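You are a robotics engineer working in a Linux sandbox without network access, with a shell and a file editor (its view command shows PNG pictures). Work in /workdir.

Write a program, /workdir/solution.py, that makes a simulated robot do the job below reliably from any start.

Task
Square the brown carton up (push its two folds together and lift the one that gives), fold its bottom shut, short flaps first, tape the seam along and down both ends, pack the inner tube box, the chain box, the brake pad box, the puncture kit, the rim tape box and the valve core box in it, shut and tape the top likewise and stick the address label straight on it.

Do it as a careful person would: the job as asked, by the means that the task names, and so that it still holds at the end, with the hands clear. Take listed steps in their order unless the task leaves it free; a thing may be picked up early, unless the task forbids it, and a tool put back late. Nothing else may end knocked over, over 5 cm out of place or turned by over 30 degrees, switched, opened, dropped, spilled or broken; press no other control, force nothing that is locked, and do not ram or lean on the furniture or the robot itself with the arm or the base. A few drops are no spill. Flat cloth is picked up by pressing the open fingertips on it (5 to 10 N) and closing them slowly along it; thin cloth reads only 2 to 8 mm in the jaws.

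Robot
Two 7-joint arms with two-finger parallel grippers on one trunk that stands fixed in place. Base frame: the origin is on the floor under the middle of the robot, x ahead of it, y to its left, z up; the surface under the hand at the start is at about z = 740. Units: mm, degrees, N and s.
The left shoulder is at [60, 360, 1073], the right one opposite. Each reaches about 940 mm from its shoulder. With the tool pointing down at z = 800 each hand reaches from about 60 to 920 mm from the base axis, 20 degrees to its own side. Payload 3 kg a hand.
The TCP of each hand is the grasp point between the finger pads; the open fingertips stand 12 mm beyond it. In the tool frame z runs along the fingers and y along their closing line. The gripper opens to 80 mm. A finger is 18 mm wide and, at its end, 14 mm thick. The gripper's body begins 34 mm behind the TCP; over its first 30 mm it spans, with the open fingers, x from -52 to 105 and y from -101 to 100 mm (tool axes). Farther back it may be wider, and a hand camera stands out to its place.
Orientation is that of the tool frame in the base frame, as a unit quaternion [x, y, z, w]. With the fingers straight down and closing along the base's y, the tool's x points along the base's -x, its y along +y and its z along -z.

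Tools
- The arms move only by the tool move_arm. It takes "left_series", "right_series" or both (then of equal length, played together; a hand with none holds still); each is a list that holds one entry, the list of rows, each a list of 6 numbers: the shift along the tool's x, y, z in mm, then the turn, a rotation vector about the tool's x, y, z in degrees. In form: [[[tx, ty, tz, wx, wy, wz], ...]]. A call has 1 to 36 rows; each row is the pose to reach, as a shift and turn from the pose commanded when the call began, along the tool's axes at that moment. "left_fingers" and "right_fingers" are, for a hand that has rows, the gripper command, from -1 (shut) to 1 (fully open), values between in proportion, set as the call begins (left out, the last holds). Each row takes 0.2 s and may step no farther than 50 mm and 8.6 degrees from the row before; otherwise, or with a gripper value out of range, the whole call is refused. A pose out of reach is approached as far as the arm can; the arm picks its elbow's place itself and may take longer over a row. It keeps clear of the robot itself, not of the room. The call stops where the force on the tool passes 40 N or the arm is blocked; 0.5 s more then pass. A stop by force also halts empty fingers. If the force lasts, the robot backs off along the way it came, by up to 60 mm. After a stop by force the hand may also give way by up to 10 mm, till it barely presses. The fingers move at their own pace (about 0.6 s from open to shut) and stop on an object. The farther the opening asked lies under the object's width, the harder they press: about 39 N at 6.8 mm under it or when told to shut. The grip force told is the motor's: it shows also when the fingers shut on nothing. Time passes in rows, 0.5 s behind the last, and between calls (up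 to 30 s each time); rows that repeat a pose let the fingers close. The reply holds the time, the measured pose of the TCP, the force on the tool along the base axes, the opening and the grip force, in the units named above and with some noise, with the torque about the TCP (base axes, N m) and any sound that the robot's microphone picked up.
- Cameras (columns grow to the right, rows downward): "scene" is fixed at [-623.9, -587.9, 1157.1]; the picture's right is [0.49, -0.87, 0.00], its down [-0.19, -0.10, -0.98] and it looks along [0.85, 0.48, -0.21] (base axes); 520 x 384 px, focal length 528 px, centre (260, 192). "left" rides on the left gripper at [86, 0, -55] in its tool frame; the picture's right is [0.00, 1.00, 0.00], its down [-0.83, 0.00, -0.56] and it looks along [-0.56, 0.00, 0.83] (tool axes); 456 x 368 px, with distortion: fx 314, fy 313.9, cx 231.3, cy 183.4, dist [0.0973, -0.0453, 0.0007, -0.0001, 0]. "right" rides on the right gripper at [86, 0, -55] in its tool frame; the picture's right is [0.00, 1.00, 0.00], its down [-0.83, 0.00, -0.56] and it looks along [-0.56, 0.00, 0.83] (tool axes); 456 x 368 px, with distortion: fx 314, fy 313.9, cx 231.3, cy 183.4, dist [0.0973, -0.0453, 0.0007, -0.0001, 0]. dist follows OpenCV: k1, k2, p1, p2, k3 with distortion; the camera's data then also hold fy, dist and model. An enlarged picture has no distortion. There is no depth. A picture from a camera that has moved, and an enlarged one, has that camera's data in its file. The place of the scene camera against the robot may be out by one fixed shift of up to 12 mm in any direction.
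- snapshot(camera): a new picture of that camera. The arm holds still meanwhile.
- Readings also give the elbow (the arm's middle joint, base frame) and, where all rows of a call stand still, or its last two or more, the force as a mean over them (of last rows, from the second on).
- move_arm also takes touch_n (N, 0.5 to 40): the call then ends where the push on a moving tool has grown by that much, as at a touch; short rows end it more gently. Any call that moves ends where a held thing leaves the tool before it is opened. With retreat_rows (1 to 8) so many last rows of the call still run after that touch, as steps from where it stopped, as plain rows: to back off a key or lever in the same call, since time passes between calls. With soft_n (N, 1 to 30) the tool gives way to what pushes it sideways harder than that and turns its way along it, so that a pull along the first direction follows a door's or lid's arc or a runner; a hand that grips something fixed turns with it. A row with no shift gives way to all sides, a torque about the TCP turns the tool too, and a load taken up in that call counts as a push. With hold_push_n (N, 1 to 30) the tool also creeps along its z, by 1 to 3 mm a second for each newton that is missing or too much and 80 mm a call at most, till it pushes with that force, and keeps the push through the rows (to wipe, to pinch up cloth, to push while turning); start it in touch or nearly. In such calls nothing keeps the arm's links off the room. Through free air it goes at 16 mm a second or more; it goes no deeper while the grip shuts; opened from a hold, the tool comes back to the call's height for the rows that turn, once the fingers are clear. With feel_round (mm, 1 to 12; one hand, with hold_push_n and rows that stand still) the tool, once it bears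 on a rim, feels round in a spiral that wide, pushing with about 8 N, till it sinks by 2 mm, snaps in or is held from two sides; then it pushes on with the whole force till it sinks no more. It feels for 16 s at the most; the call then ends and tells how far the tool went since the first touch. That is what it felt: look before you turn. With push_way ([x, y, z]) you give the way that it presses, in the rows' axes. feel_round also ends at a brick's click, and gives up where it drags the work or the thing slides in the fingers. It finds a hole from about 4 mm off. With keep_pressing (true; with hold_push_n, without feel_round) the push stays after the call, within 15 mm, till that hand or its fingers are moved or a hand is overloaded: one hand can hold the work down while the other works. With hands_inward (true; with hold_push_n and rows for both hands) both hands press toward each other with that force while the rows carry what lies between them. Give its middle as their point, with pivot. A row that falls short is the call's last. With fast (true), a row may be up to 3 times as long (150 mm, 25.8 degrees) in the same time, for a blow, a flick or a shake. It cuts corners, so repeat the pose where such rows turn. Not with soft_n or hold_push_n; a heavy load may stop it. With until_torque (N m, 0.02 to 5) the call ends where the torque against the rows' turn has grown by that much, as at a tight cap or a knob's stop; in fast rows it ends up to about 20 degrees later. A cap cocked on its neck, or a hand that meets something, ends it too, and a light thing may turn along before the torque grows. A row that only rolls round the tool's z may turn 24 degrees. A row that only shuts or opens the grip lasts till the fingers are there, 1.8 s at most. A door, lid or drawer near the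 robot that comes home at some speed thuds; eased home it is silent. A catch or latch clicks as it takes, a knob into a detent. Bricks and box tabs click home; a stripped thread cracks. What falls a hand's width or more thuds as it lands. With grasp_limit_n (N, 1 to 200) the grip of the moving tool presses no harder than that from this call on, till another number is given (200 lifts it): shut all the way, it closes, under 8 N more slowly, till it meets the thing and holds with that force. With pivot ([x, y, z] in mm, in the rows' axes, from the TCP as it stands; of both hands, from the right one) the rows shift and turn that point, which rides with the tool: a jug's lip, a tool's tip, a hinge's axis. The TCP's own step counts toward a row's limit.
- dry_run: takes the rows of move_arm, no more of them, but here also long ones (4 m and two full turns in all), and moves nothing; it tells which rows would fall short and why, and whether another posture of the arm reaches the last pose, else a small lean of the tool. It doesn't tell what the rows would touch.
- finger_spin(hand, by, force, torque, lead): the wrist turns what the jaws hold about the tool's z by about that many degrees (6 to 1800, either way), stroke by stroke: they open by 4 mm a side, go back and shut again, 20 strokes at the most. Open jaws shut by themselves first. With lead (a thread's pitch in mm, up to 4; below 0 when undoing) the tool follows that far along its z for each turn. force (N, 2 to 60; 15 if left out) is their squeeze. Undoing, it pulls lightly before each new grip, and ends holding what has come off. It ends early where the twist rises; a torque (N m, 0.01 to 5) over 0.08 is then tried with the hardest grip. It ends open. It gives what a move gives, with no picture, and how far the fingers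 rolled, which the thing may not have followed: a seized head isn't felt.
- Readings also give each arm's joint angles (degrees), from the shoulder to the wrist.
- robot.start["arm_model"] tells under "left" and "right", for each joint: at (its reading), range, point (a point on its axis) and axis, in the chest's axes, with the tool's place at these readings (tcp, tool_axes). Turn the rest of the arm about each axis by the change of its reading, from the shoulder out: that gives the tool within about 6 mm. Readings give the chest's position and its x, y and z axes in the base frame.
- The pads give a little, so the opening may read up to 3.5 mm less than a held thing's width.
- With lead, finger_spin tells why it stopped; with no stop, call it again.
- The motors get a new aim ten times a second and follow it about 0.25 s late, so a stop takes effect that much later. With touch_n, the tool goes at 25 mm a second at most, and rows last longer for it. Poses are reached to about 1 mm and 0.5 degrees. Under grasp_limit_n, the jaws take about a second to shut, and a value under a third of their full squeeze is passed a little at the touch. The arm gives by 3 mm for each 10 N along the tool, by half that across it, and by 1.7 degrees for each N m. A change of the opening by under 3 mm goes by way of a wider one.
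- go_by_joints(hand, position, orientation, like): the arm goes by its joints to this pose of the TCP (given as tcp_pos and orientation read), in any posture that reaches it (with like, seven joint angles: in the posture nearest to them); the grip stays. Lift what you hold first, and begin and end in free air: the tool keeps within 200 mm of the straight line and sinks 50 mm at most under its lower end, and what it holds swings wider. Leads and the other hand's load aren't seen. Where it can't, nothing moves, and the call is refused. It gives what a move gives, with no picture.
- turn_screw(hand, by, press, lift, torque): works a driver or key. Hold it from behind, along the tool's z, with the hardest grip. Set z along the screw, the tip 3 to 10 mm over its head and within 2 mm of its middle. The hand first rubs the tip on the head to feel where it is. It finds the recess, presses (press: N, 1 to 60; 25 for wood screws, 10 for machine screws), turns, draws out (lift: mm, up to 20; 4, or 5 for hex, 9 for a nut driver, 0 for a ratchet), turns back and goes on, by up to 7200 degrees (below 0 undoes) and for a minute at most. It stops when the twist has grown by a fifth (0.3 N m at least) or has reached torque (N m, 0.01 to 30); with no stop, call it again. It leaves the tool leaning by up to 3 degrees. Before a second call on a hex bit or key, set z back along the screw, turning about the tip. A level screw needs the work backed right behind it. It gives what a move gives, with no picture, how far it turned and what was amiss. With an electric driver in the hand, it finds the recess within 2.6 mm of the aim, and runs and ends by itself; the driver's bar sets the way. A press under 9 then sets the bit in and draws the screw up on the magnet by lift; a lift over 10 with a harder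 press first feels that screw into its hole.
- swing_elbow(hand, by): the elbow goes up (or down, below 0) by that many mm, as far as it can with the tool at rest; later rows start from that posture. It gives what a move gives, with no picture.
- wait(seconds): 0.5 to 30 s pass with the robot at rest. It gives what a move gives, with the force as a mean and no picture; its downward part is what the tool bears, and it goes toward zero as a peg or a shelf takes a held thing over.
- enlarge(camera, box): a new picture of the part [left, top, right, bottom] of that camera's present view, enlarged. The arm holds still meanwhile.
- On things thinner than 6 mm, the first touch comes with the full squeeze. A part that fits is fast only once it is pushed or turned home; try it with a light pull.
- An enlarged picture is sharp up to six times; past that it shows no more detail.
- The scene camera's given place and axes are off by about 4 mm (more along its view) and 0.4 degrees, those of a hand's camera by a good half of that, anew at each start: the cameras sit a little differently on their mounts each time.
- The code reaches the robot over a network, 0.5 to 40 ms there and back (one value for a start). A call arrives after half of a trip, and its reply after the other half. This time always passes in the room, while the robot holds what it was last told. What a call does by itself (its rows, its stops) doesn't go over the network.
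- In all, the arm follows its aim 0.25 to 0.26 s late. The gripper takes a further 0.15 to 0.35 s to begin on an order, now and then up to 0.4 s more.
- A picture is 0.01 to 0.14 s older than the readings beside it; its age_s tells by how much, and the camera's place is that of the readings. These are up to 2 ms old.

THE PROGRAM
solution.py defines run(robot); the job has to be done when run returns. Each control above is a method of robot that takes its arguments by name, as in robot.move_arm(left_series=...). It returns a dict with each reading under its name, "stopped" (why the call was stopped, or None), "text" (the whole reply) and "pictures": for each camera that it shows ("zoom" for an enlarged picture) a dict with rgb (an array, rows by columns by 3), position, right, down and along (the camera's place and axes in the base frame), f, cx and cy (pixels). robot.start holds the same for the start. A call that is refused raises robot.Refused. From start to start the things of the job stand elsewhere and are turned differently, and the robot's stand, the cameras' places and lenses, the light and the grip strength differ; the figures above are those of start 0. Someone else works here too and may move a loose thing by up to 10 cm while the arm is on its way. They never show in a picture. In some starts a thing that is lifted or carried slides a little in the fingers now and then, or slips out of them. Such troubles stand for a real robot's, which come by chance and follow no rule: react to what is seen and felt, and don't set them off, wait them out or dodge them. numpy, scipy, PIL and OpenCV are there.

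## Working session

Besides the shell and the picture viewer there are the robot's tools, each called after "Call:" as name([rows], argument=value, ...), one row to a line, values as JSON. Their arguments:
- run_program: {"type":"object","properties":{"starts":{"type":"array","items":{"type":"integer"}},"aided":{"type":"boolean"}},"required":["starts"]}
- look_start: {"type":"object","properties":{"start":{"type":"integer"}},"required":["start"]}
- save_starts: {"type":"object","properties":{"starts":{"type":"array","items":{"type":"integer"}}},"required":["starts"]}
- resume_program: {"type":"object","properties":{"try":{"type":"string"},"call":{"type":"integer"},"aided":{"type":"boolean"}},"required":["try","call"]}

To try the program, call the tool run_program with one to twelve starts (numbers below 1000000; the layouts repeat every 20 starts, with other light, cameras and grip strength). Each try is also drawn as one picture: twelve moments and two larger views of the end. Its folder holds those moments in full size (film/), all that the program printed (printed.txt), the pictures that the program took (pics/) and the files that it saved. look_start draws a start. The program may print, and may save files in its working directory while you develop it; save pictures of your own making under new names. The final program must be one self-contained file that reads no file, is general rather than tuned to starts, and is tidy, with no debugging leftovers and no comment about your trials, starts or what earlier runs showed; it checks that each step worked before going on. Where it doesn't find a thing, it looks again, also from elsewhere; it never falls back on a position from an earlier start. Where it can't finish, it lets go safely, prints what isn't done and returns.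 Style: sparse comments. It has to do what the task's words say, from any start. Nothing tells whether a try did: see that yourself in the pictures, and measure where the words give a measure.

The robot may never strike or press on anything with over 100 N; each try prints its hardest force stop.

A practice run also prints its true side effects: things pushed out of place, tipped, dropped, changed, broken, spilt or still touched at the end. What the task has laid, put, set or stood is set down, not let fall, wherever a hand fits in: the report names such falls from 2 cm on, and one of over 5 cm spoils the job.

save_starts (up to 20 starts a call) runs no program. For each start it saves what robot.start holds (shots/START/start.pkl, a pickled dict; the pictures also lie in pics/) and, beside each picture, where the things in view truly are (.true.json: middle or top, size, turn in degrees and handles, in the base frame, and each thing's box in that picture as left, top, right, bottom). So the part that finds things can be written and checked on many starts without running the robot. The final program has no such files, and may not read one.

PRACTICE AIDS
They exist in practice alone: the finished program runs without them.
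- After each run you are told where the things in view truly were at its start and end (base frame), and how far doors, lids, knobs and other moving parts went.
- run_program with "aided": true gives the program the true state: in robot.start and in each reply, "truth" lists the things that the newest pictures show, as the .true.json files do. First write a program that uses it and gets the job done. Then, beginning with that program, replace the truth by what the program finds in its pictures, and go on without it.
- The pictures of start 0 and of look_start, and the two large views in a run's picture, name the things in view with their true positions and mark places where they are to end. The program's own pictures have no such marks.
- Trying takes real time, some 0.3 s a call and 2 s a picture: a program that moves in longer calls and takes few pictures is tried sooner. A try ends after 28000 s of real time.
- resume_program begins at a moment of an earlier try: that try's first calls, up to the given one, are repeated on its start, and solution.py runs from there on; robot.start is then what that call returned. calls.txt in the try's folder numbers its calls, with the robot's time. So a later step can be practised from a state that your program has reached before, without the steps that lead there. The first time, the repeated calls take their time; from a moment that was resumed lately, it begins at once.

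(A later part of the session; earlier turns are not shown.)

View /workdir/tmp/v1.png

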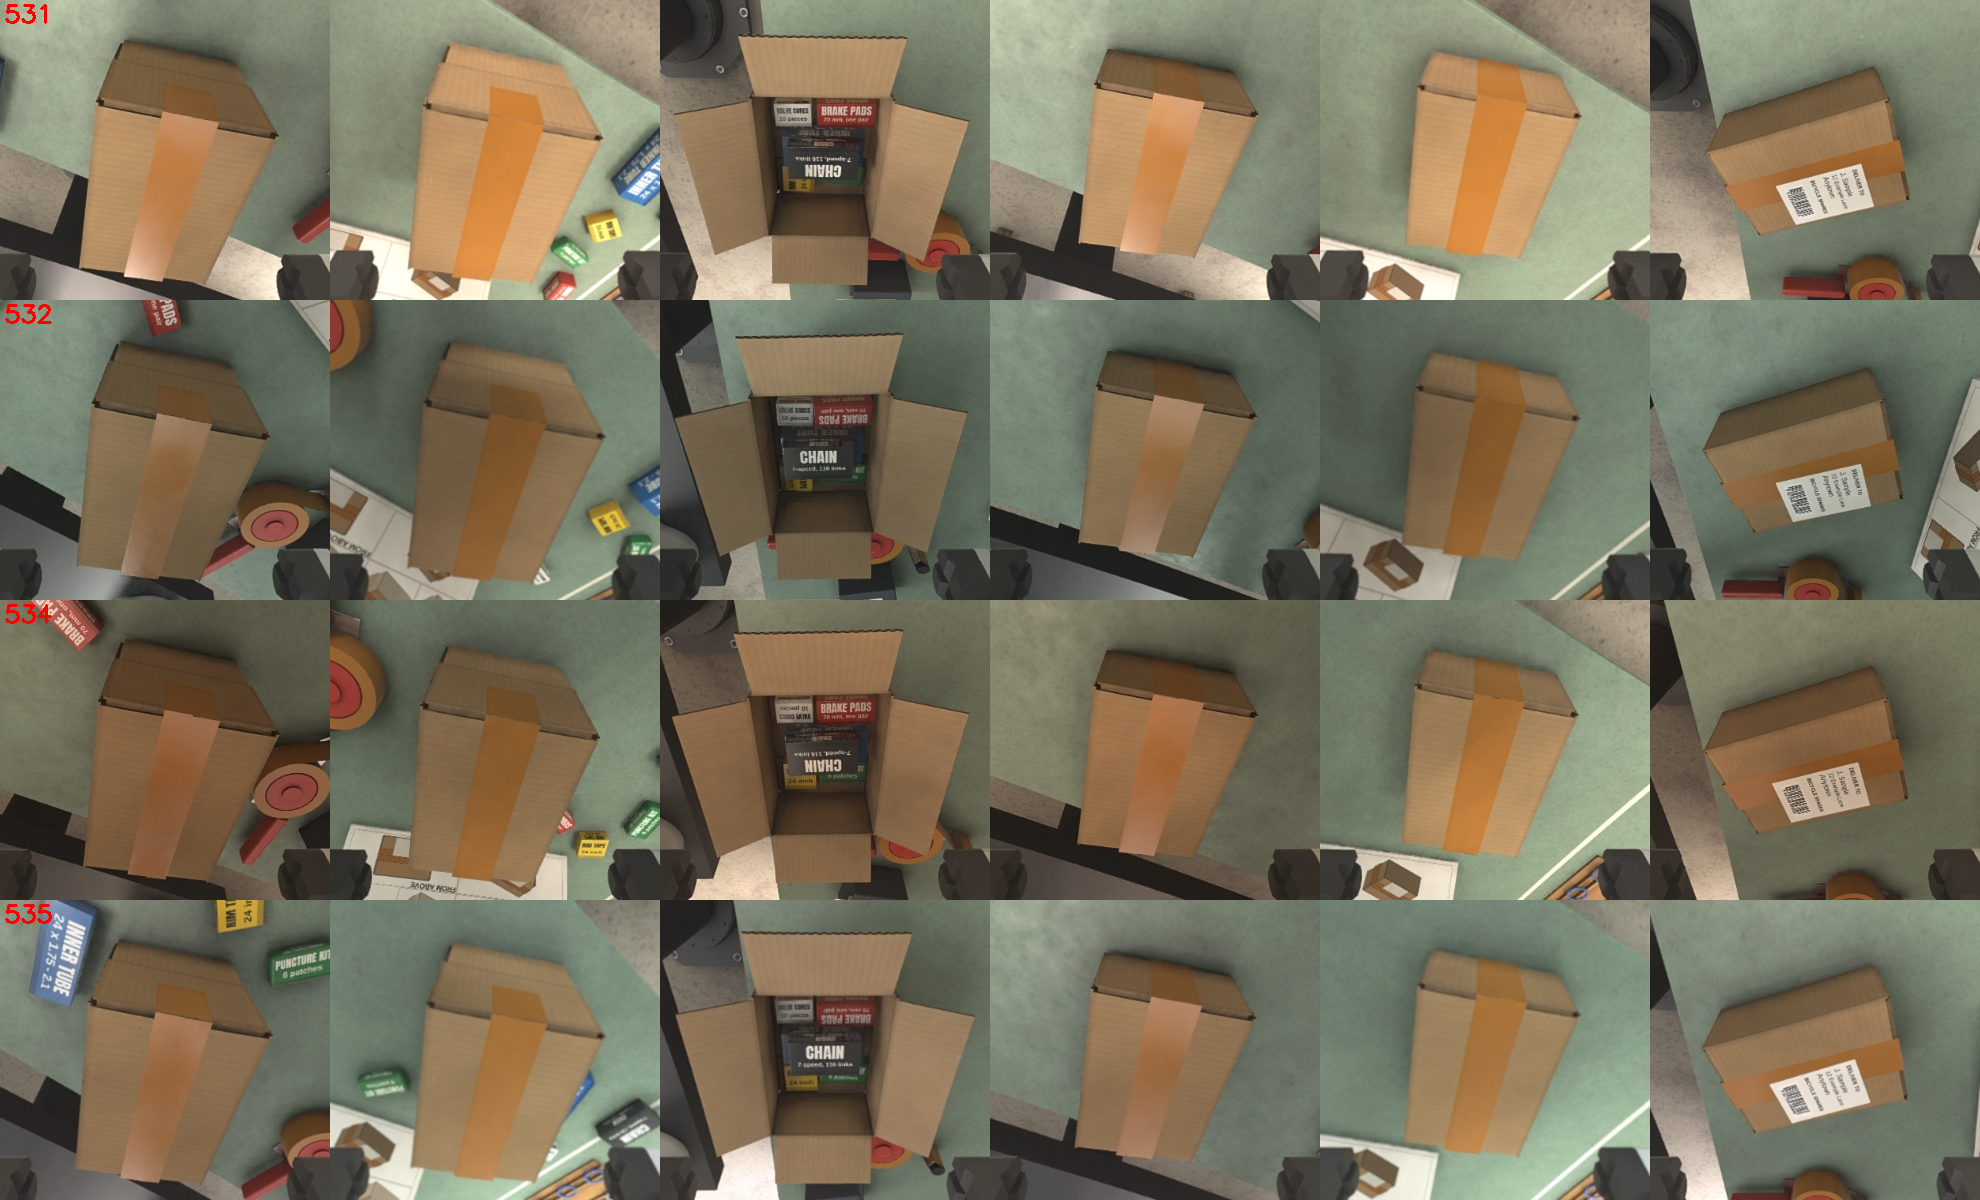

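View /workdir/tmp/v2.png

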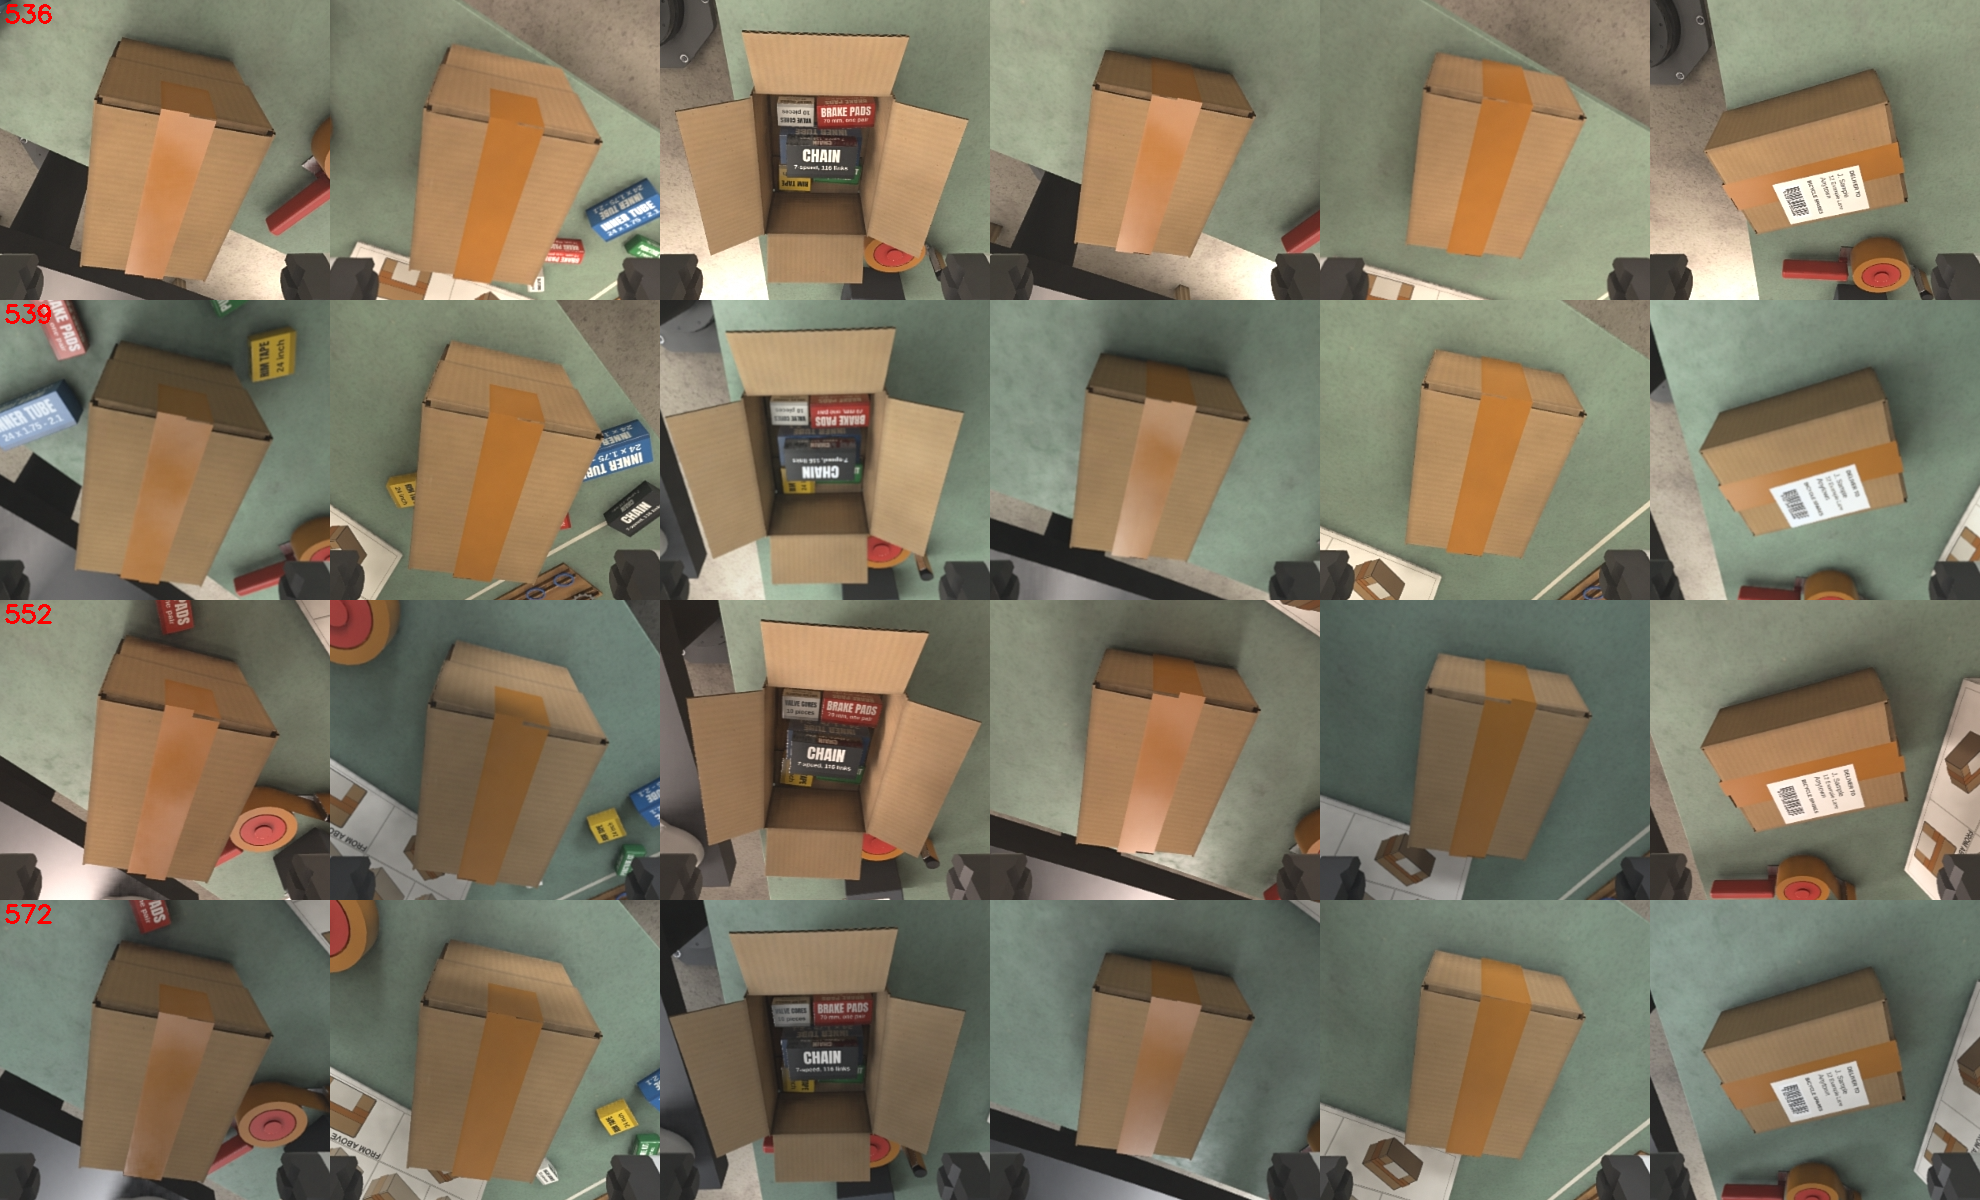

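Call:
run_program(starts=[540,541,543,544,546,547,550,553,557,558])

```text
start 540: the program ran to its end; ended at 794 s after 468 calls; force stops 0; side effects: none; picture: runs/101_start540/film.png
truly, at the start (base frame, mm): inner tube box middle [421.0, 313.0, 761.0], turned 8.0 degrees; brown carton inside top [345.0, 141.0, 818.0], turned -82.0 degrees; chain box middle [358.0, 434.0, 754.0], turned 53.0 degrees; brake pad box middle [566.0, 285.0, 755.0], turned 120.0 degrees; puncture kit middle [524.0, 440.0, 751.0], turned -152.0 degrees; rim tape box middle [671.0, 271.0, 752.0], turned 128.0 degrees; valve core box middle [679.0, 371.0, 752.0], turned 153.0 degrees; address label middle [441.0, -360.0, 815.0], turned -85.0 degrees; brown carton back top flap middle [499.0, 12.0, 751.0], turned to 0.0 degrees (shut 90.0, open 0.0); brown carton back wall middle [411.0, -1.0, 751.0], turned to 178.0 degrees (shut 90.0, open 0.0); brown carton front top flap middle [477.0, 160.0, 742.0], turned to 0.0 degrees (shut 90.0, open 0.0); sprocket spacer middle [603.0, 555.0, 755.0], turned -90.0 degrees; brown carton left top flap middle [468.0, 195.0, 748.0], turned to 0.0 degrees (shut 90.0, open 0.0); brown carton back bottom flap middle [323.0, -14.0, 751.0], turned to 0.0 degrees (shut 90.0, open 0.0); brown carton left wall middle [384.0, 182.0, 748.0], turned to 2.0 degrees (shut 90.0, open 0.0); sprocket spacer middle [678.0, 555.0, 755.0], turned -90.0 degrees
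truly, at the end (base frame, mm): brown carton middle [513.0, 108.0, 792.0], turned -162.0 degrees; address label middle [510.0, 155.0, 845.0], turned -71.0 degrees; brown carton front top flap middle [501.0, 145.0, 843.0], turned to 90.3 degrees (shut 90.0, open 0.0); brown carton back top flap middle [478.0, 218.0, 843.0], turned to 90.2 degrees (shut 90.0, open 0.0); brown carton right top flap middle [419.0, 159.0, 839.0], turned to 89.9 degrees (shut 90.0, open 0.0); brown carton left top flap middle [560.0, 204.0, 839.0], turned to 89.9 degrees (shut 90.0, open 0.0); brown carton back wall middle [466.0, 255.0, 792.0], turned to 90.2 degrees (shut 90.0, open 0.0); brown carton right wall middle [383.0, 148.0, 792.0], turned to 89.8 degrees (shut 90.0, open 0.0); brown carton left wall middle [596.0, 215.0, 792.0], turned to 89.8 degrees (shut 90.0, open 0.0); red tape gun middle [493.0, -200.0, 769.0], turned -3.0 degrees; sprocket spacer middle [603.0, 555.0, 755.0], turned -90.0 degrees; sprocket spacer middle [678.0, 555.0, 755.0], turned -90.0 degrees
truly, parts that move: brown carton back top flap turns from 90 (shut) to 0 (open) degrees: 0 at the start, -118.1 to 90.3 on the way, 90.2 at the end; brown carton back wall turns from 90 (shut) to 0 (open) degrees: 178 at the start, 45.8 to 178 on the way, 90.2 at the end; brown carton front top flap turns from 90 (shut) to 0 (open) degrees: 0 at the start, -118.7 to 90.3 on the way, 90.3 at the end; brown carton left top flap turns from 90 (shut) to 0 (open) degrees: 0 at the start, -124.3 to 129.5 on the way, 89.9 at the end; brown carton back bottom flap turns from 90 (shut) to 0 (open) degrees: 0 at the start, 0 to 90.3 on the way, 90 at the end; brown carton left wall turns from 90 (shut) to 0 (open) degrees: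 2 at the start, 2 to 134.2 on the way, 89.8 at the end; brown carton left bottom flap turns from 90 (shut) to 0 (open) degrees: 0 at the start, 0 to 165 on the way, 89.7 at the end; brown carton front bottom flap turns from 90 (shut) to 0 (open) degrees: 0 at the start, 0 to 90.3 on the way, 90 at the end
The carton is packed, taped and labelled.

start 541: the program ran to its end; ended at 805 s after 465 calls; force stops 0; side effects: none; picture: runs/101_start541/film.png
truly, at the start (base frame, mm): brown carton middle [501.0, -10.0, 742.0], turned -74.0 degrees; inner tube box middle [402.0, 183.0, 761.0], turned 5.0 degrees; brown carton inside top [458.0, -22.0, 818.0], turned -74.0 degrees; chain box middle [365.0, 294.0, 754.0], turned 157.0 degrees; brake pad box middle [528.0, 175.0, 755.0], turned -5.0 degrees; puncture kit middle [512.0, 277.0, 751.0], turned -67.0 degrees; rim tape box middle [669.0, 108.0, 752.0], turned -6.0 degrees; valve core box middle [762.0, 182.0, 752.0], turned -117.0 degrees; address label middle [470.0, -504.0, 815.0], turned -99.0 degrees; red tape gun middle [546.0, -327.0, 769.0], turned 2.0 degrees; brown carton back wall middle [542.0, -154.0, 751.0], turned to 178.0 degrees (shut 90.0, open 0.0); brown carton back top flap middle [627.0, -130.0, 751.0], turned to 0.0 degrees (shut 90.0, open 0.0); brown carton back bottom flap middle [456.0, -179.0, 751.0], turned to 0.0 degrees (shut 90.0, open 0.0); label feeder middle [496.0, -508.0, 777.0], turned -99.0 degrees; sprocket spacer middle [603.0, 405.0, 755.0], turned -90.0 degrees; brown carton front top flap middle [586.0, 14.0, 742.0], turned to 0.0 degrees (shut 90.0, open 0.0)
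truly, at the end (base frame, mm): brown carton middle [533.0, -52.0, 792.0], turned -163.0 degrees; address label middle [530.0, -8.0, 845.0], turned -73.0 degrees; brown carton back top flap middle [498.0, 58.0, 843.0], turned to 90.1 degrees (shut 90.0, open 0.0); brown carton front top flap middle [522.0, -16.0, 843.0], turned to 90.2 degrees (shut 90.0, open 0.0); brown carton left top flap middle [580.0, 43.0, 839.0], turned to 89.9 degrees (shut 90.0, open 0.0); brown carton right top flap middle [440.0, -1.0, 839.0], turned to 89.9 degrees (shut 90.0, open 0.0); brown carton back wall middle [487.0, 94.0, 792.0], turned to 90.3 degrees (shut 90.0, open 0.0); brown carton left wall middle [617.0, 55.0, 792.0], turned to 89.7 degrees (shut 90.0, open 0.0); brown carton right wall middle [403.0, -12.0, 792.0], turned to 89.7 degrees (shut 90.0, open 0.0); red tape gun middle [545.0, -330.0, 769.0], turned 2.0 degrees; sprocket spacer middle [603.0, 405.0, 755.0], turned -90.0 degrees; sprocket spacer middle [678.0, 405.0, 755.0], turned -90.0 degrees
truly, parts that move: brown carton back wall turns from 90 (shut) to 0 (open) degrees: 178 at the start, 46.9 to 178 on the way, 90.3 at the end; brown carton back top flap turns from 90 (shut) to 0 (open) degrees: 0 at the start, -113.6 to 90.3 on the way, 90.1 at the end; brown carton back bottom flap turns from 90 (shut) to 0 (open) degrees: 0 at the start, 0 to 90.1 on the way, 90 at the end; brown carton front top flap turns from 90 (shut) to 0 (open) degrees: 0 at the start, -120.5 to 90.3 on the way, 90.2 at the end; brown carton left top flap turns from 90 (shut) to 0 (open) degrees: 0 at the start, -120.1 to 128.7 on the way, 89.9 at the end; brown carton left wall turns from 90 (shut) to 0 (open) degrees: 2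 at the start, 2 to 133.1 on the way, 89.7 at the end; brown carton left bottom flap turns from 90 (shut) to 0 (open) degrees: 0 at the start, 0 to 165 on the way, 89.7 at the end; brown carton front bottom flap turns from 90 (shut) to 0 (open) degrees: 0 at the start, 0 to 90.1 on the way, 90 at the end
The carton is packed, taped and labelled.

start 543: the program ran to its end; ended at 1082 s after 641 calls; force stops 1, the hardest at 40 N; side effects: none; picture: runs/101_start543/film.png
truly, at the start (base frame, mm): brown carton middle [477.0, 198.0, 742.0], turned -87.0 degrees; inner tube box middle [482.0, 362.0, 761.0], turned 3.0 degrees; brown carton inside top [432.0, 196.0, 818.0], turned -87.0 degrees; chain box middle [464.0, 495.0, 754.0], turned 89.0 degrees; brake pad box middle [741.0, 302.0, 755.0], turned -36.0 degrees; puncture kit middle [718.0, 463.0, 751.0], turned 20.0 degrees; rim tape box middle [586.0, 461.0, 752.0], turned 33.0 degrees; valve core box middle [612.0, 376.0, 752.0], turned 157.0 degrees; address label middle [470.0, -314.0, 815.0], turned -80.0 degrees; brown carton back wall middle [484.0, 48.0, 751.0], turned to 178.0 degrees (shut 90.0, open 0.0); brown carton back bottom flap middle [395.0, 44.0, 751.0], turned to 0.0 degrees (shut 90.0, open 0.0); brown carton back top flap middle [573.0, 52.0, 751.0], turned to 0.0 degrees (shut 90.0, open 0.0); brown carton left wall middle [475.0, 233.0, 748.0], turned to 2.0 degrees (shut 90.0, open 0.0); brown carton front bottom flap middle [388.0, 193.0, 742.0], turned to 0.0 degrees (shut 90.0, open 0.0); brown carton front top flap middle [565.0, 202.0, 742.0], turned to 0.0 degrees (shut 90.0, open 0.0); brown carton left bottom flap middle [390.0, 229.0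, 748.0], turned to 0.0 degrees (shut 90.0, open 0.0)
truly, at the end (base frame, mm): brown carton middle [516.0, 111.0, 792.0], turned -163.0 degrees; address label middle [509.0, 160.0, 845.0], turned -71.0 degrees; brown carton back top flap middle [480.0, 221.0, 843.0], turned to 90.2 degrees (shut 90.0, open 0.0); brown carton front top flap middle [505.0, 147.0, 843.0], turned to 90.2 degrees (shut 90.0, open 0.0); brown carton left top flap middle [563.0, 205.0, 839.0], turned to 89.9 degrees (shut 90.0, open 0.0); brown carton right top flap middle [422.0, 163.0, 839.0], turned to 89.9 degrees (shut 90.0, open 0.0); brown carton back wall middle [469.0, 257.0, 792.0], turned to 90.8 degrees (shut 90.0, open 0.0); brown carton left wall middle [599.0, 217.0, 792.0], turned to 89.2 degrees (shut 90.0, open 0.0); brown carton right wall middle [385.0, 151.0, 792.0], turned to 89.2 degrees (shut 90.0, open 0.0); red tape gun middle [595.0, -163.0, 769.0], turned -16.0 degrees
truly, parts that move: brown carton back wall turns from 90 (shut) to 0 (open) degrees: 178 at the start, 45.4 to 178 on the way, 90.8 at the end; brown carton back bottom flap turns from 90 (shut) to 0 (open) degrees: 0 at the start, 0 to 90.3 on the way, 90 at the end; brown carton back top flap turns from 90 (shut) to 0 (open) degrees: 0 at the start, -115.3 to 90.3 on the way, 90.2 at the end; brown carton left wall turns from 90 (shut) to 0 (open) degrees: 2 at the start, 2 to 134.6 on the way, 89.2 at the end; brown carton front bottom flap turns from 90 (shut) to 0 (open) degrees: 0 at the start, 0 to 90.3 on the way, 90 at the end; brown carton front top flap turns from 90 (shut) to 0 (open) degrees: 0 at the start, -115.1 to 90.4 on the way, 90.2 at the end; brown carton left bottom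 flap turns from 90 (shut) to 0 (open) degrees: 0 at the start, 0 to 164.3 on the way, 89.7 at the end; brown carton left top flap turns from 90 (shut) to 0 (open) degrees: 0 at the start, -125.4 to 132 on the way, 89.9 at the end
fold the short top flaps: the left hand fell short of a pose
fold the short top flaps: the left hand fell short of a pose
fold the short top flaps: the left hand fell short of a pose
fold the short top flaps: the left hand fell short of a pose
fold the short top flaps: the left hand fell short of a pose
fold the short top flaps: the left hand fell short of a pose
tape the top: stopped in row 15 (right hand): the held thing left the tool; the commanded pose is now the measured one
tape the top: stopped in row 5 (right hand): the force on the tool passed its limit at 40 N (the readings are from after the stop); the commanded pose is now the measured one
The carton is packed, taped and labelled.

start 544: the program ran to its end; ended at 637 s after 370 calls; force stops 7, the hardest at 48 N; side effects: none; picture: runs/101_start544/film.png
truly, at the start (base frame, mm): brown carton middle [404.0, 204.0, 742.0], turned -82.0 degrees; inner tube box middle [377.0, 395.0, 761.0], turned 9.0 degrees; brown carton inside top [360.0, 198.0, 818.0], turned -82.0 degrees; chain box middle [406.0, 530.0, 754.0], turned -107.0 degrees; brake pad box middle [512.0, 382.0, 755.0], turned 7.0 degrees; puncture kit middle [612.0, 189.0, 751.0], turned 119.0 degrees; rim tape box middle [594.0, 298.0, 752.0], turned -118.0 degrees; valve core box middle [692.0, 466.0, 752.0], turned -10.0 degrees; address label middle [488.0, -325.0, 815.0], turned -84.0 degrees; sprocket spacer middle [553.0, 605.0, 755.0], turned -90.0 degrees; brown carton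 back top flap middle [512.0, 67.0, 751.0], turned to 0.0 degrees (shut 90.0, open 0.0); brown carton back wall middle [424.0, 55.0, 751.0], turned to 178.0 degrees (shut 90.0, open 0.0); red tape gun middle [483.0, -126.0, 769.0], turned 5.0 degrees; twelve-tooth sprocket middle [563.0, 690.0, 756.0], turned -90.0 degrees; sprocket spacer middle [628.0, 605.0, 755.0], turned -90.0 degrees; brown carton back bottom flap middle [336.0, 44.0, 751.0], turned to 0.0 degrees (shut 90.0, open 0.0)
truly, at the end (base frame, mm): brown carton middle [487.0, 97.0, 792.0], turned -80.0 degrees; inner tube box middle [399.0, 79.0, 798.0], turned -1.0 degrees; chain box middle [399.0, 66.0, 830.0], turned -180.0 degrees; puncture kit middle [440.0, 49.0, 758.0], turned 168.0 degrees; valve core box middle [391.0, 169.0, 759.0], turned -4.0 degrees; address label middle [488.0, -325.0, 815.0], turned -84.0 degrees; brown carton right top flap middle [426.0, -5.0, 870.0], turned to 36.0 degrees (shut 90.0, open 0.0); brown carton left top flap middle [399.0, 160.0, 855.0], turned to 64.7 degrees (shut 90.0, open 0.0); brown carton front top flap middle [520.0, 103.0, 861.0], turned to -61.1 degrees (shut 90.0, open 0.0); brown carton back top flap middle [303.0, 64.0, 862.0], turned to -59.9 degrees (shut 90.0, open 0.0); brown carton left wall middle [393.0, 194.0, 792.0], turned to 89.3 degrees (shut 90.0, open 0.0); brown carton right wall middle [430.0, -27.0, 792.0], turned to 89.3 degrees (shut 90.0, open 0.0); red tape gun middle [481.0, -126.0, 769.0], turned 4.0 degrees; brown carton back wall middle [336.0, 70.0, 792.0], turned to 90.7 degrees (shut 90.0, open 0.0); brown carton left bottom flap middle [399.0, 156.0, 745.0], turned to 89.7 degrees (shut 90.0, open 0.0);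 brown carton right bottom flap middle [423.0, 11.0, 745.0], turned to 89.7 degrees (shut 90.0, open 0.0)
truly, parts that move: brown carton back top flap turns from 90 (shut) to 0 (open) degrees: 0 at the start, -117.2 to 1.4 on the way, -59.9 at the end; brown carton back wall turns from 90 (shut) to 0 (open) degrees: 178 at the start, 46.3 to 178 on the way, 90.7 at the end; brown carton back bottom flap turns from 90 (shut) to 0 (open) degrees: 0 at the start, 0 to 90.3 on the way, 90 at the end; brown carton left wall turns from 90 (shut) to 0 (open) degrees: 2 at the start, 2 to 133.7 on the way, 89.3 at the end; brown carton left bottom flap turns from 90 (shut) to 0 (open) degrees: 0 at the start, 0 to 164 on the way, 89.7 at the end; brown carton left top flap turns from 90 (shut) to 0 (open) degrees: 0 at the start, -124.7 to 116.6 on the way, 64.7 at the end; brown carton front bottom flap turns from 90 (shut) to 0 (open) degrees: 0 at the start, 0 to 90.3 on the way, 90 at the end; brown carton front top flap turns from 90 (shut) to 0 (open) degrees: 0 at the start, -117.7 to 1.4 on the way, -61.1 at the end
fold the short top flaps: stopped in row 33 (right hand): the force on the tool passed its limit at 48 N (the readings are from after the stop); the commanded pose is now the measured one
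fold the short top flaps: stopped in row 16 (right hand): the force on the tool passed its limit at 46 N (the readings are from after the stop); the commanded pose is now the measured one
fold the short top flaps: stopped in row 16 (right hand): the force on the tool passed its limit at 47 N (the readings are from after the stop); the commanded pose is now the measured one
fold the short top flaps: stopped in row 16 (right hand): the force on the tool passed its limit at 47 N (the readings are from after the stop); the commanded pose is now the measured one
fold the short top flaps: stopped in row 15 (right hand): the force on the tool passed its limit at 44 N (the readings are from after the stop); the commanded pose is now the measured one
fold the short top flaps: stopped in row 15 (right hand): the force on the tool passed its limit at 45 N (the readings are from after the stop); the commanded pose is now the measured one
fold the short top flaps: stopped in row 15 (right hand): the force on the tool passed its limit at 45 N (the readings are from after the stop); the commanded pose is now the measured one
Stopped, because stopped in row 15 (right hand): the force on the tool passed its limit at 45 N (the readings are from after the stop); the commanded pose is now the measured one. Not done: fold the short top flaps; fold the long top flaps; tape the top; stick the label on; press the label down

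start 546: the program ran to its end; ended at 922 s after 551 calls; force stops 0; side effects: none; picture: runs/101_start546/film.png
truly, at the start (base frame, mm): brown carton middle [523.0, 50.0, 742.0], turned -90.0 degrees; inner tube box middle [485.0, 224.0, 761.0], turned -27.0 degrees; brown carton inside top [478.0, 50.0, 818.0], turned -90.0 degrees; chain box middle [431.0, 352.0, 754.0], turned 154.0 degrees; brake pad box middle [736.0, 32.0, 755.0], turned -70.0 degrees; puncture kit middle [566.0, 339.0, 751.0], turned -139.0 degrees; rim tape box middle [756.0, 309.0, 752.0], turned 124.0 degrees; valve core box middle [705.0, 174.0, 752.0], turned -65.0 degrees; address label middle [523.0, -460.0, 815.0], turned -90.0 degrees; brown carton back wall middle [523.0, -100.0, 751.0], turned to 178.0 degrees (shut 90.0, open 0.0); brown carton back bottom flap middle [434.0, -100.0, 751.0], turned to 0.0 degrees (shut 90.0, open 0.0); brown carton back top flap middle [612.0, -100.0, 751.0], turned to 0.0 degrees (shut 90.0, open 0.0); brown carton front bottom flap middle [434.0, 50.0, 742.0], turned to 0.0 degrees (shut 90.0, open 0.0); brown carton left wall middle [523.0, 85.0, 748.0], turned to 2.0 degrees (shut 90.0, open 0.0); brown carton left bottom flap middle [438.0, 85.0, 748.0], turned to 0.0 degrees (shut 90.0, open 0.0); brown carton front top flap middle [612.0, 50.0, 742.0], turned to 0.0 degrees (shut 90.0, open 0.0)
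truly, at the end (base frame, mm): brown carton middle [520.0, 40.0, 792.0], turned -164.0 degrees; address label middle [509.0, 86.0, 845.0], turned -63.0 degrees; brown carton back top flap middle [482.0, 149.0, 843.0], turned to 90.0 degrees (shut 90.0, open 0.0); brown carton front top flap middle [509.0, 76.0, 843.0], turned to 90.2 degrees (shut 90.0, open 0.0); brown carton left top flap middle [567.0, 132.0, 839.0], turned to 89.9 degrees (shut 90.0, open 0.0); brown carton right top flap middle [424.0, 94.0, 839.0], turned to 89.9 degrees (shut 90.0, open 0.0); brown carton back wall middle [472.0, 186.0, 792.0], turned to 92.3 degrees (shut 90.0, open 0.0); brown carton left wall middle [603.0, 144.0, 792.0], turned to 87.7 degrees (shut 90.0, open 0.0); brown carton right wall middle [388.0, 82.0, 792.0], turned to 87.7 degrees (shut 90.0, open 0.0); sprocket spacer middle [653.0, 455.0, 755.0], turned -90.0 degrees; red tape gun middle [552.0, -319.0, 769.0], turned -1.0 degrees
truly, parts that move: brown carton back wall turns from 90 (shut) to 0 (open) degrees: 178 at the start, 46.4 to 178 on the way, 92.3 at the end; brown carton back bottom flap turns from 90 (shut) to 0 (open) degrees: 0 at the start, 0 to 90.3 on the way, 90 at the end; brown carton back top flap turns from 90 (shut) to 0 (open) degrees: 0 at the start, -118.2 to 90.3 on the way, 90 at the end; brown carton front bottom flap turns from 90 (shut) to 0 (open) degrees: 0 at the start, 0 to 90.3 on the way, 90 at the end; brown carton left wall turns from 90 (shut) to 0 (open) degrees: 2 at the start, 2 to 133.6 on the way, 87.7 at the end; brown carton left bottom flap turns from 90 (shut) to 0 (open) degrees: 0 at the start, 0 to 164 on the way, 89.7 at the end; brown carton front top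 flap turns from 90 (shut) to 0 (open) degrees: 0 at the start, -116.2 to 90.4 on the way, 90.2 at the end; brown carton right bottom flap turns from 90 (shut) to 0 (open) degrees: -0 at the start, -0 to 163.5 on the way, 89.7 at the end
press the label down: the label is crooked
press the label down: the label is crooked
press the label down: the label is crooked
press the label down: the label is crooked
press the label down: the label is crooked
press the label down: the label is crooked
press the label down: the label is crooked
Stopped, because the label is crooked. Not done: press the label down

start 547: the program ran to its end; ended at 872 s after 493 calls; force stops 0; side effects: none; picture: runs/101_start547/film.png
truly, at the start (base frame, mm): brown carton middle [523.0, 50.0, 742.0], turned -90.0 degrees; inner tube box middle [421.0, 241.0, 761.0], turned -175.0 degrees; brown carton inside top [478.0, 50.0, 818.0], turned -90.0 degrees; chain box middle [464.0, 352.0, 754.0], turned -82.0 degrees; brake pad box middle [733.0, 84.0, 755.0], turned -125.0 degrees; puncture kit middle [541.0, 359.0, 751.0], turned 92.0 degrees; rim tape box middle [610.0, 285.0, 752.0], turned 105.0 degrees; valve core box middle [765.0, 272.0, 752.0], turned 12.0 degrees; address label middle [523.0, -460.0, 815.0], turned -90.0 degrees; sprocket spacer middle [653.0, 455.0, 755.0], turned -90.0 degrees; sprocket spacer middle [728.0, 455.0, 755.0], turned -90.0 degrees; twelve-tooth sprocket middle [663.0, 540.0, 756.0], turned -90.0 degrees; brown carton back bottom flap middle [434.0, -100.0, 751.0], turned to 0.0 degrees (shut 90.0, open 0.0); spacer rest middle [728.0, 498.0, 747.0], turned -90.0 degrees; brown carton back wall middle [523.0, -100.0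, 751.0], turned to 178.0 degrees (shut 90.0, open 0.0); brown carton front bottom flap middle [434.0, 50.0, 742.0], turned to 0.0 degrees (shut 90.0, open 0.0)
truly, at the end (base frame, mm): brown carton middle [516.0, 105.0, 792.0], turned -163.0 degrees; address label middle [513.0, 149.0, 845.0], turned -73.0 degrees; brown carton back top flap middle [480.0, 214.0, 843.0], turned to 90.2 degrees (shut 90.0, open 0.0); brown carton front top flap middle [505.0, 141.0, 843.0], turned to 90.2 degrees (shut 90.0, open 0.0); brown carton right top flap middle [422.0, 156.0, 839.0], turned to 89.9 degrees (shut 90.0, open 0.0); brown carton left top flap middle [563.0, 199.0, 839.0], turned to 89.9 degrees (shut 90.0, open 0.0); brown carton back wall middle [469.0, 251.0, 792.0], turned to 90.8 degrees (shut 90.0, open 0.0); brown carton right wall middle [386.0, 145.0, 792.0], turned to 89.2 degrees (shut 90.0, open 0.0); brown carton left wall middle [599.0, 211.0, 792.0], turned to 89.2 degrees (shut 90.0, open 0.0); brown carton back bottom flap middle [480.0, 214.0, 742.0], turned to 90.0 degrees (shut 90.0, open 0.0); sprocket spacer middle [653.0, 455.0, 755.0], turned -90.0 degrees; twelve-tooth sprocket middle [663.0, 540.0, 756.0], turned -90.0 degrees; sprocket spacer middle [728.0, 455.0, 755.0], turned -90.0 degrees
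truly, parts that move: brown carton back bottom flap turns from 90 (shut) to 0 (open) degrees: 0 at the start, 0 to 90.2 on the way, 90 at the end; brown carton back wall turns from 90 (shut) to 0 (open) degrees: 178 at the start, 46.6 to 178 on the way, 90.8 at the end; brown carton front bottom flap turns from 90 (shut) to 0 (open) degrees: 0 at the start, 0 to 90.3 on the way, 90 at the end; brown carton right bottom flap turns from 90 (shut) to 0 (open) degrees: -0 at the start, -0 to 163.9 on the way, 89.7 at the end; brown carton right wall turns from 90 (shut) to 0 (open) degrees: 2 at the start, 2 to 90.4 on the way, 89.2 at the end; brown carton right top flap turns from 90 (shut) to 0 (open) degrees: -0 at the start, -118.9 to 128.4 on the way, 89.9 at the end; brown carton back top flap turns from 90 (shut) to 0 (open) degrees: 0 at the start, -116.9 to 90.3 on the way, 90.2 at the end; brown carton left wall turns from 90 (shut) to 0 (open) degrees: 2 at the start, 2 to 133.4 on the way, 89.2 at the end
tape the top: stopped in row 16 (right hand): the held thing left the tool; the commanded pose is now the measured one
The carton is packed, taped and labelled.

start 550: the program ran to its end; ended at 792 s after 458 calls; force stops 0; side effects: none; picture: runs/101_start550/film.png
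truly, at the start (base frame, mm): brown carton middle [517.0, 91.0, 742.0], turned -87.0 degrees; inner tube box middle [454.0, 287.0, 761.0], turned 22.0 degrees; brown carton inside top [473.0, 89.0, 818.0], turned -87.0 degrees; chain box middle [464.0, 405.0, 754.0], turned 116.0 degrees; brake pad box middle [619.0, 280.0, 755.0], turned -121.0 degrees; puncture kit middle [743.0, 306.0, 751.0], turned 57.0 degrees; rim tape box middle [691.0, 189.0, 752.0], turned -67.0 degrees; valve core box middle [562.0, 428.0, 752.0], turned 51.0 degrees; address label middle [471.0, -412.0, 815.0], turned -84.0 degrees; brown carton back top flap middle [614.0, -53.0, 751.0], turned to 0.0 degrees (shut 90.0, open 0.0); brown carton back wall middle [526.0, -58.0, 751.0], turned to 178.0 degrees (shut 90.0, open 0.0); sprocket spacer middle [653.0, 505.0, 755.0], turned -90.0 degrees; brown carton right wall middle [527.0, -94.0, 744.0], turned to 2.0 degrees (shut 90.0, open 0.0); brown carton front top flap middle [606.0, 96.0, 742.0], turned to 0.0 degrees (shut 90.0, open 0.0); brown carton left top flap middle [600.0, 131.0, 748.0], turned to 0.0 degrees (shut 90.0, open 0.0); red tape gun middle [570.0, -233.0, 769.0], turned -10.0 degrees
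truly, at the end (base frame, mm): brown carton middle [557.0, 38.0, 792.0], turned -163.0 degrees; address label middle [546.0, 80.0, 845.0], turned -73.0 degrees; brown carton front top flap middle [546.0, 75.0, 843.0], turned to 90.2 degrees (shut 90.0, open 0.0); brown carton back top flap middle [520.0, 147.0, 843.0], turned to 90.1 degrees (shut 90.0, open 0.0); brown carton right top flap middle [462.0, 91.0, 839.0], turned to 89.9 degrees (shut 90.0, open 0.0); brown carton left top flap middle [604.0, 131.0, 839.0], turned to 89.9 degrees (shut 90.0, open 0.0); brown carton back wall middle [509.0, 184.0, 792.0], turned to 91.7 degrees (shut 90.0, open 0.0); brown carton right wall middle [426.0, 79.0, 792.0], turned to 88.3 degrees (shut 90.0, open 0.0); brown carton left wall middle [640.0, 143.0, 792.0], turned to 88.3 degrees (shut 90.0, open 0.0); red tape gun middle [566.0, -230.0, 769.0], turned -10.0 degrees; sprocket spacer middle [653.0, 505.0, 755.0], turned -90.0 degrees
truly, parts that move: brown carton back top flap turns from 90 (shut) to 0 (open) degrees: 0 at the start, -119.3 to 90.3 on the way, 90.1 at the end; brown carton back wall turns from 90 (shut) to 0 (open) degrees: 178 at the start, 46.5 to 178 on the way, 91.7 at the end; brown carton right wall turns from 90 (shut) to 0 (open) degrees: 2 at the start, 2 to 133.5 on the way, 88.3 at the end; brown carton front top flap turns from 90 (shut) to 0 (open) degrees: 0 at the start, -116.5 to 90.3 on the way, 90.2 at the end; brown carton left top flap turns from 90 (shut) to 0 (open) degrees: 0 at the start, -124.2 to 127.1 on the way, 89.9 at the end; brown carton left bottom flap turns from 90 (shut) to 0 (open) degrees: 0 at the start, 0 to 163.5 on the way, 89.7 at the end; brown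 carton right bottom flap turns from 90 (shut) to 0 (open) degrees: -0 at the start, -0 to 162.2 on the way, 89.7 at the end; brown carton left wall turns from 90 (shut) to 0 (open) degrees: 2 at the start, 2 to 133.5 on the way, 88.3 at the end
The carton is packed, taped and labelled.

start 553: the program ran to its end; ended at 773 s after 443 calls; force stops 0; side effects: none; picture: runs/101_start553/film.png
truly, at the start (base frame, mm): brown carton middle [525.0, 167.0, 742.0], turned -70.0 degrees; inner tube box middle [465.0, 456.0, 761.0], turned 90.0 degrees; brown carton inside top [483.0, 152.0, 818.0], turned -70.0 degrees; chain box middle [368.0, 450.0, 754.0], turned 26.0 degrees; brake pad box middle [662.0, 454.0, 755.0], turned 1.0 degrees; puncture kit middle [693.0, 345.0, 751.0], turned -44.0 degrees; rim tape box middle [501.0, 344.0, 752.0], turned -154.0 degrees; valve core box middle [563.0, 467.0, 752.0], turned 43.0 degrees; address label middle [434.0, -353.0, 815.0], turned -100.0 degrees; brown carton back wall middle [577.0, 26.0, 751.0], turned to 178.0 degrees (shut 90.0, open 0.0); brown carton back bottom flap middle [494.0, -4.0, 751.0], turned to 0.0 degrees (shut 90.0, open 0.0); brown carton back top flap middle [660.0, 57.0, 751.0], turned to 0.0 degrees (shut 90.0, open 0.0); brown carton front bottom flap middle [442.0, 136.0, 742.0], turned to 0.0 degrees (shut 90.0, open 0.0); red tape gun middle [557.0, -188.0, 769.0], turned 4.0 degrees; brown carton left wall middle [513.0, 200.0, 748.0], turned to 2.0 degrees (shut 90.0, open 0.0); brown carton front top flap middle [609.0, 198.0, 742.0], turned to 0.0 degrees (shut 90.0, open 0.0)
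truly, at the end (base frame, mm): brown carton middle [535.0, 62.0, 792.0], turned -163.0 degrees; address label middle [531.0, 107.0, 845.0], turned -73.0 degrees; brown carton back top flap middle [501.0, 173.0, 843.0], turned to 90.2 degrees (shut 90.0, open 0.0); brown carton front top flap middle [524.0, 99.0, 843.0], turned to 90.2 degrees (shut 90.0, open 0.0); brown carton left top flap middle [583.0, 158.0, 839.0], turned to 89.9 degrees (shut 90.0, open 0.0); brown carton right top flap middle [442.0, 114.0, 839.0], turned to 89.9 degrees (shut 90.0, open 0.0); brown carton back wall middle [489.0, 209.0, 792.0], turned to 90.1 degrees (shut 90.0, open 0.0); brown carton left wall middle [619.0, 169.0, 792.0], turned to 89.9 degrees (shut 90.0, open 0.0); brown carton right wall middle [406.0, 102.0, 792.0], turned to 89.9 degrees (shut 90.0, open 0.0); red tape gun middle [558.0, -198.0, 769.0], turned 5.0 degrees; sprocket spacer middle [603.0, 555.0, 755.0], turned -90.0 degrees
truly, parts that move: brown carton back wall turns from 90 (shut) to 0 (open) degrees: 178 at the start, 45.8 to 178 on the way, 90.1 at the end; brown carton back bottom flap turns from 90 (shut) to 0 (open) degrees: 0 at the start, 0 to 90.3 on the way, 90 at the end; brown carton back top flap turns from 90 (shut) to 0 (open) degrees: 0 at the start, -119.9 to 90.3 on the way, 90.2 at the end; brown carton front bottom flap turns from 90 (shut) to 0 (open) degrees: 0 at the start, 0 to 90.3 on the way, 90 at the end; brown carton left wall turns from 90 (shut) to 0 (open) degrees: 2 at the start, 2 to 134.2 on the way, 89.9 at the end; brown carton front top flap turns from 90 (shut) to 0 (open) degrees: 0 at the start, -113.8 to 90.3 on the way, 90.2 at the end; brown carton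 left bottom flap turns from 90 (shut) to 0 (open) degrees: 0 at the start, 0 to 159.6 on the way, 89.7 at the end; brown carton left top flap turns from 90 (shut) to 0 (open) degrees: 0 at the start, -123.6 to 131.5 on the way, 89.9 at the end
The carton is packed, taped and labelled.

start 557: the program ran to its end; ended at 782 s after 449 calls; force stops 0; side effects: none; picture: runs/101_start557/film.png
truly, at the start (base frame, mm): brown carton middle [494.0, 114.0, 742.0], turned -94.0 degrees; inner tube box middle [506.0, 411.0, 761.0], turned 74.0 degrees; brown carton inside top [449.0, 117.0, 818.0], turned -94.0 degrees; chain box middle [378.0, 412.0, 754.0], turned -131.0 degrees; brake pad box middle [405.0, 294.0, 755.0], turned -66.0 degrees; puncture kit middle [636.0, 324.0, 751.0], turned 147.0 degrees; rim tape box middle [701.0, 116.0, 752.0], turned -53.0 degrees; valve core box middle [729.0, 320.0, 752.0], turned -17.0 degrees; address label middle [509.0, -414.0, 815.0], turned -75.0 degrees; brown carton left bottom flap middle [411.0, 154.0, 748.0], turned to 0.0 degrees (shut 90.0, open 0.0); brown carton left wall middle [496.0, 149.0, 748.0], turned to 2.0 degrees (shut 90.0, open 0.0); brown carton back bottom flap middle [396.0, -30.0, 751.0], turned to 0.0 degrees (shut 90.0, open 0.0); brown carton front bottom flap middle [405.0, 119.0, 742.0], turned to 0.0 degrees (shut 90.0, open 0.0); brown carton back wall middle [484.0, -36.0, 751.0], turned to 178.0 degrees (shut 90.0, open 0.0); brown carton left top flap middle [581.0, 144.0, 748.0], turned to 0.0 degrees (shut 90.0, open 0.0); brown carton back top flap middle [573.0, -41.0, 751.0], turned to 0.0 degrees (shut 90.0, open 0.0)
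truly, at the end (base frame, mm): brown carton middle [557.0, 41.0, 792.0], turned -163.0 degrees; address label middle [548.0, 85.0, 845.0], turned -75.0 degrees; brown carton front top flap middle [547.0, 77.0, 843.0], turned to 90.2 degrees (shut 90.0, open 0.0); brown carton back top flap middle [521.0, 150.0, 843.0], turned to 90.1 degrees (shut 90.0, open 0.0); brown carton right top flap middle [463.0, 94.0, 839.0], turned to 89.9 degrees (shut 90.0, open 0.0); brown carton left top flap middle [604.0, 134.0, 839.0], turned to 89.9 degrees (shut 90.0, open 0.0); brown carton back wall middle [510.0, 187.0, 792.0], turned to 91.5 degrees (shut 90.0, open 0.0); brown carton right wall middle [426.0, 82.0, 792.0], turned to 88.5 degrees (shut 90.0, open 0.0); brown carton left wall middle [641.0, 146.0, 792.0], turned to 88.5 degrees (shut 90.0, open 0.0); red tape gun middle [540.0, -231.0, 769.0], turned 7.0 degrees; sprocket spacer middle [603.0, 505.0, 755.0], turned -90.0 degrees; sprocket spacer middle [678.0, 505.0, 755.0], turned -90.0 degrees
truly, parts that move: brown carton left bottom flap turns from 90 (shut) to 0 (open) degrees: 0 at the start, 0 to 163.6 on the way, 89.7 at the end; brown carton left wall turns from 90 (shut) to 0 (open) degrees: 2 at the start, 2 to 135 on the way, 88.5 at the end; brown carton back bottom flap turns from 90 (shut) to 0 (open) degrees: 0 at the start, 0 to 90.3 on the way, 90 at the end; brown carton front bottom flap turns from 90 (shut) to 0 (open) degrees: 0 at the start, 0 to 90.3 on the way, 90 at the end; brown carton back wall turns from 90 (shut) to 0 (open) degrees: 178 at the start, 45 to 178 on the way, 91.5 at the end; brown carton left top flap turns from 90 (shut) to 0 (open) degrees: 0 at the start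, -125.3 to 133.4 on the way, 89.9 at the end; brown carton back top flap turns from 90 (shut) to 0 (open) degrees: 0 at the start, -115.3 to 90.3 on the way, 90.1 at the end; brown carton right top flap turns from 90 (shut) to 0 (open) degrees: -0 at the start, -122.1 to 131.3 on the way, 89.9 at the end
The carton is packed, taped and labelled.

start 558: the program ran to its end; ended at 812 s after 464 calls; force stops 0; side effects: none; picture: runs/101_start558/film.png
truly, at the start (base frame, mm): brown carton middle [606.0, 203.0, 742.0], turned -79.0 degrees; inner tube box middle [784.0, 270.0, 761.0], turned -107.0 degrees; brown carton inside top [562.0, 195.0, 818.0], turned -79.0 degrees; chain box middle [499.0, 507.0, 754.0], turned -104.0 degrees; brake pad box middle [577.0, 379.0, 755.0], turned 142.0 degrees; puncture kit middle [727.0, 404.0, 751.0], turned -47.0 degrees; rim tape box middle [829.0, 399.0, 752.0], turned -122.0 degrees; valve core box middle [726.0, 484.0, 752.0], turned -177.0 degrees; address label middle [505.0, -300.0, 815.0], turned -91.0 degrees; brown carton back bottom flap middle [547.0, 39.0, 751.0], turned to 0.0 degrees (shut 90.0, open 0.0); brown carton back wall middle [634.0, 56.0, 751.0], turned to 178.0 degrees (shut 90.0, open 0.0); brown carton front bottom flap middle [519.0, 186.0, 742.0], turned to 0.0 degrees (shut 90.0, open 0.0); brown carton left bottom flap middle [516.0, 221.0, 748.0], turned to 0.0 degrees (shut 90.0, open 0.0); red tape gun middle [632.0, -141.0, 769.0], turned 1.0 degrees; sprocket spacer middle [703.0, 605.0, 755.0], turned -90.0 degrees; brown carton left wall middle [599.0, 237.0, 748.0], turned to 2.0 degrees (shut 90.0, open 0.0)
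truly, at the end (base frame, mm): brown carton middle [544.0, 64.0, 792.0], turned -163.0 degrees; address label middle [542.0, 106.0, 845.0], turned -75.0 degrees; brown carton back top flap middle [508.0, 174.0, 843.0], turned to 90.1 degrees (shut 90.0, open 0.0); brown carton front top flap middle [533.0, 100.0, 843.0], turned to 90.2 degrees (shut 90.0, open 0.0); brown carton left top flap middle [591.0, 159.0, 839.0], turned to 89.9 degrees (shut 90.0, open 0.0); brown carton right top flap middle [450.0, 116.0, 839.0], turned to 89.9 degrees (shut 90.0, open 0.0); brown carton back wall middle [497.0, 210.0, 792.0], turned to 90.7 degrees (shut 90.0, open 0.0); brown carton left wall middle [627.0, 170.0, 792.0], turned to 89.3 degrees (shut 90.0, open 0.0); brown carton right wall middle [413.0, 104.0, 792.0], turned to 89.3 degrees (shut 90.0, open 0.0); red tape gun middle [635.0, -152.0, 769.0], turned -2.0 degrees; label feeder middle [531.0, -300.0, 777.0], turned -91.0 degrees
truly, parts that move: brown carton back bottom flap turns from 90 (shut) to 0 (open) degrees: 0 at the start, 0 to 90.3 on the way, 90 at the end; brown carton back wall turns from 90 (shut) to 0 (open) degrees: 178 at the start, 46.1 to 178 on the way, 90.7 at the end; brown carton front bottom flap turns from 90 (shut) to 0 (open) degrees: 0 at the start, 0 to 90.3 on the way, 90 at the end; brown carton left bottom flap turns from 90 (shut) to 0 (open) degrees: 0 at the start, 0 to 164.7 on the way, 89.7 at the end; brown carton left wall turns from 90 (shut) to 0 (open) degrees: 2 at the start, 2 to 133.9 on the way, 89.3 at the end; brown carton left top flap turns from 90 (shut) to 0 (open) degrees: 0 at the start, -128.2 to 132.7 on the way, 89.9 at the end; brown carton front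 top flap turns from 90 (shut) to 0 (open) degrees: 0 at the start, -117.7 to 90.4 on the way, 90.2 at the end; brown carton right bottom flap turns from 90 (shut) to 0 (open) degrees: -0 at the start, -0 to 158 on the way, 89.7 at the end
The carton is packed, taped and labelled.
```

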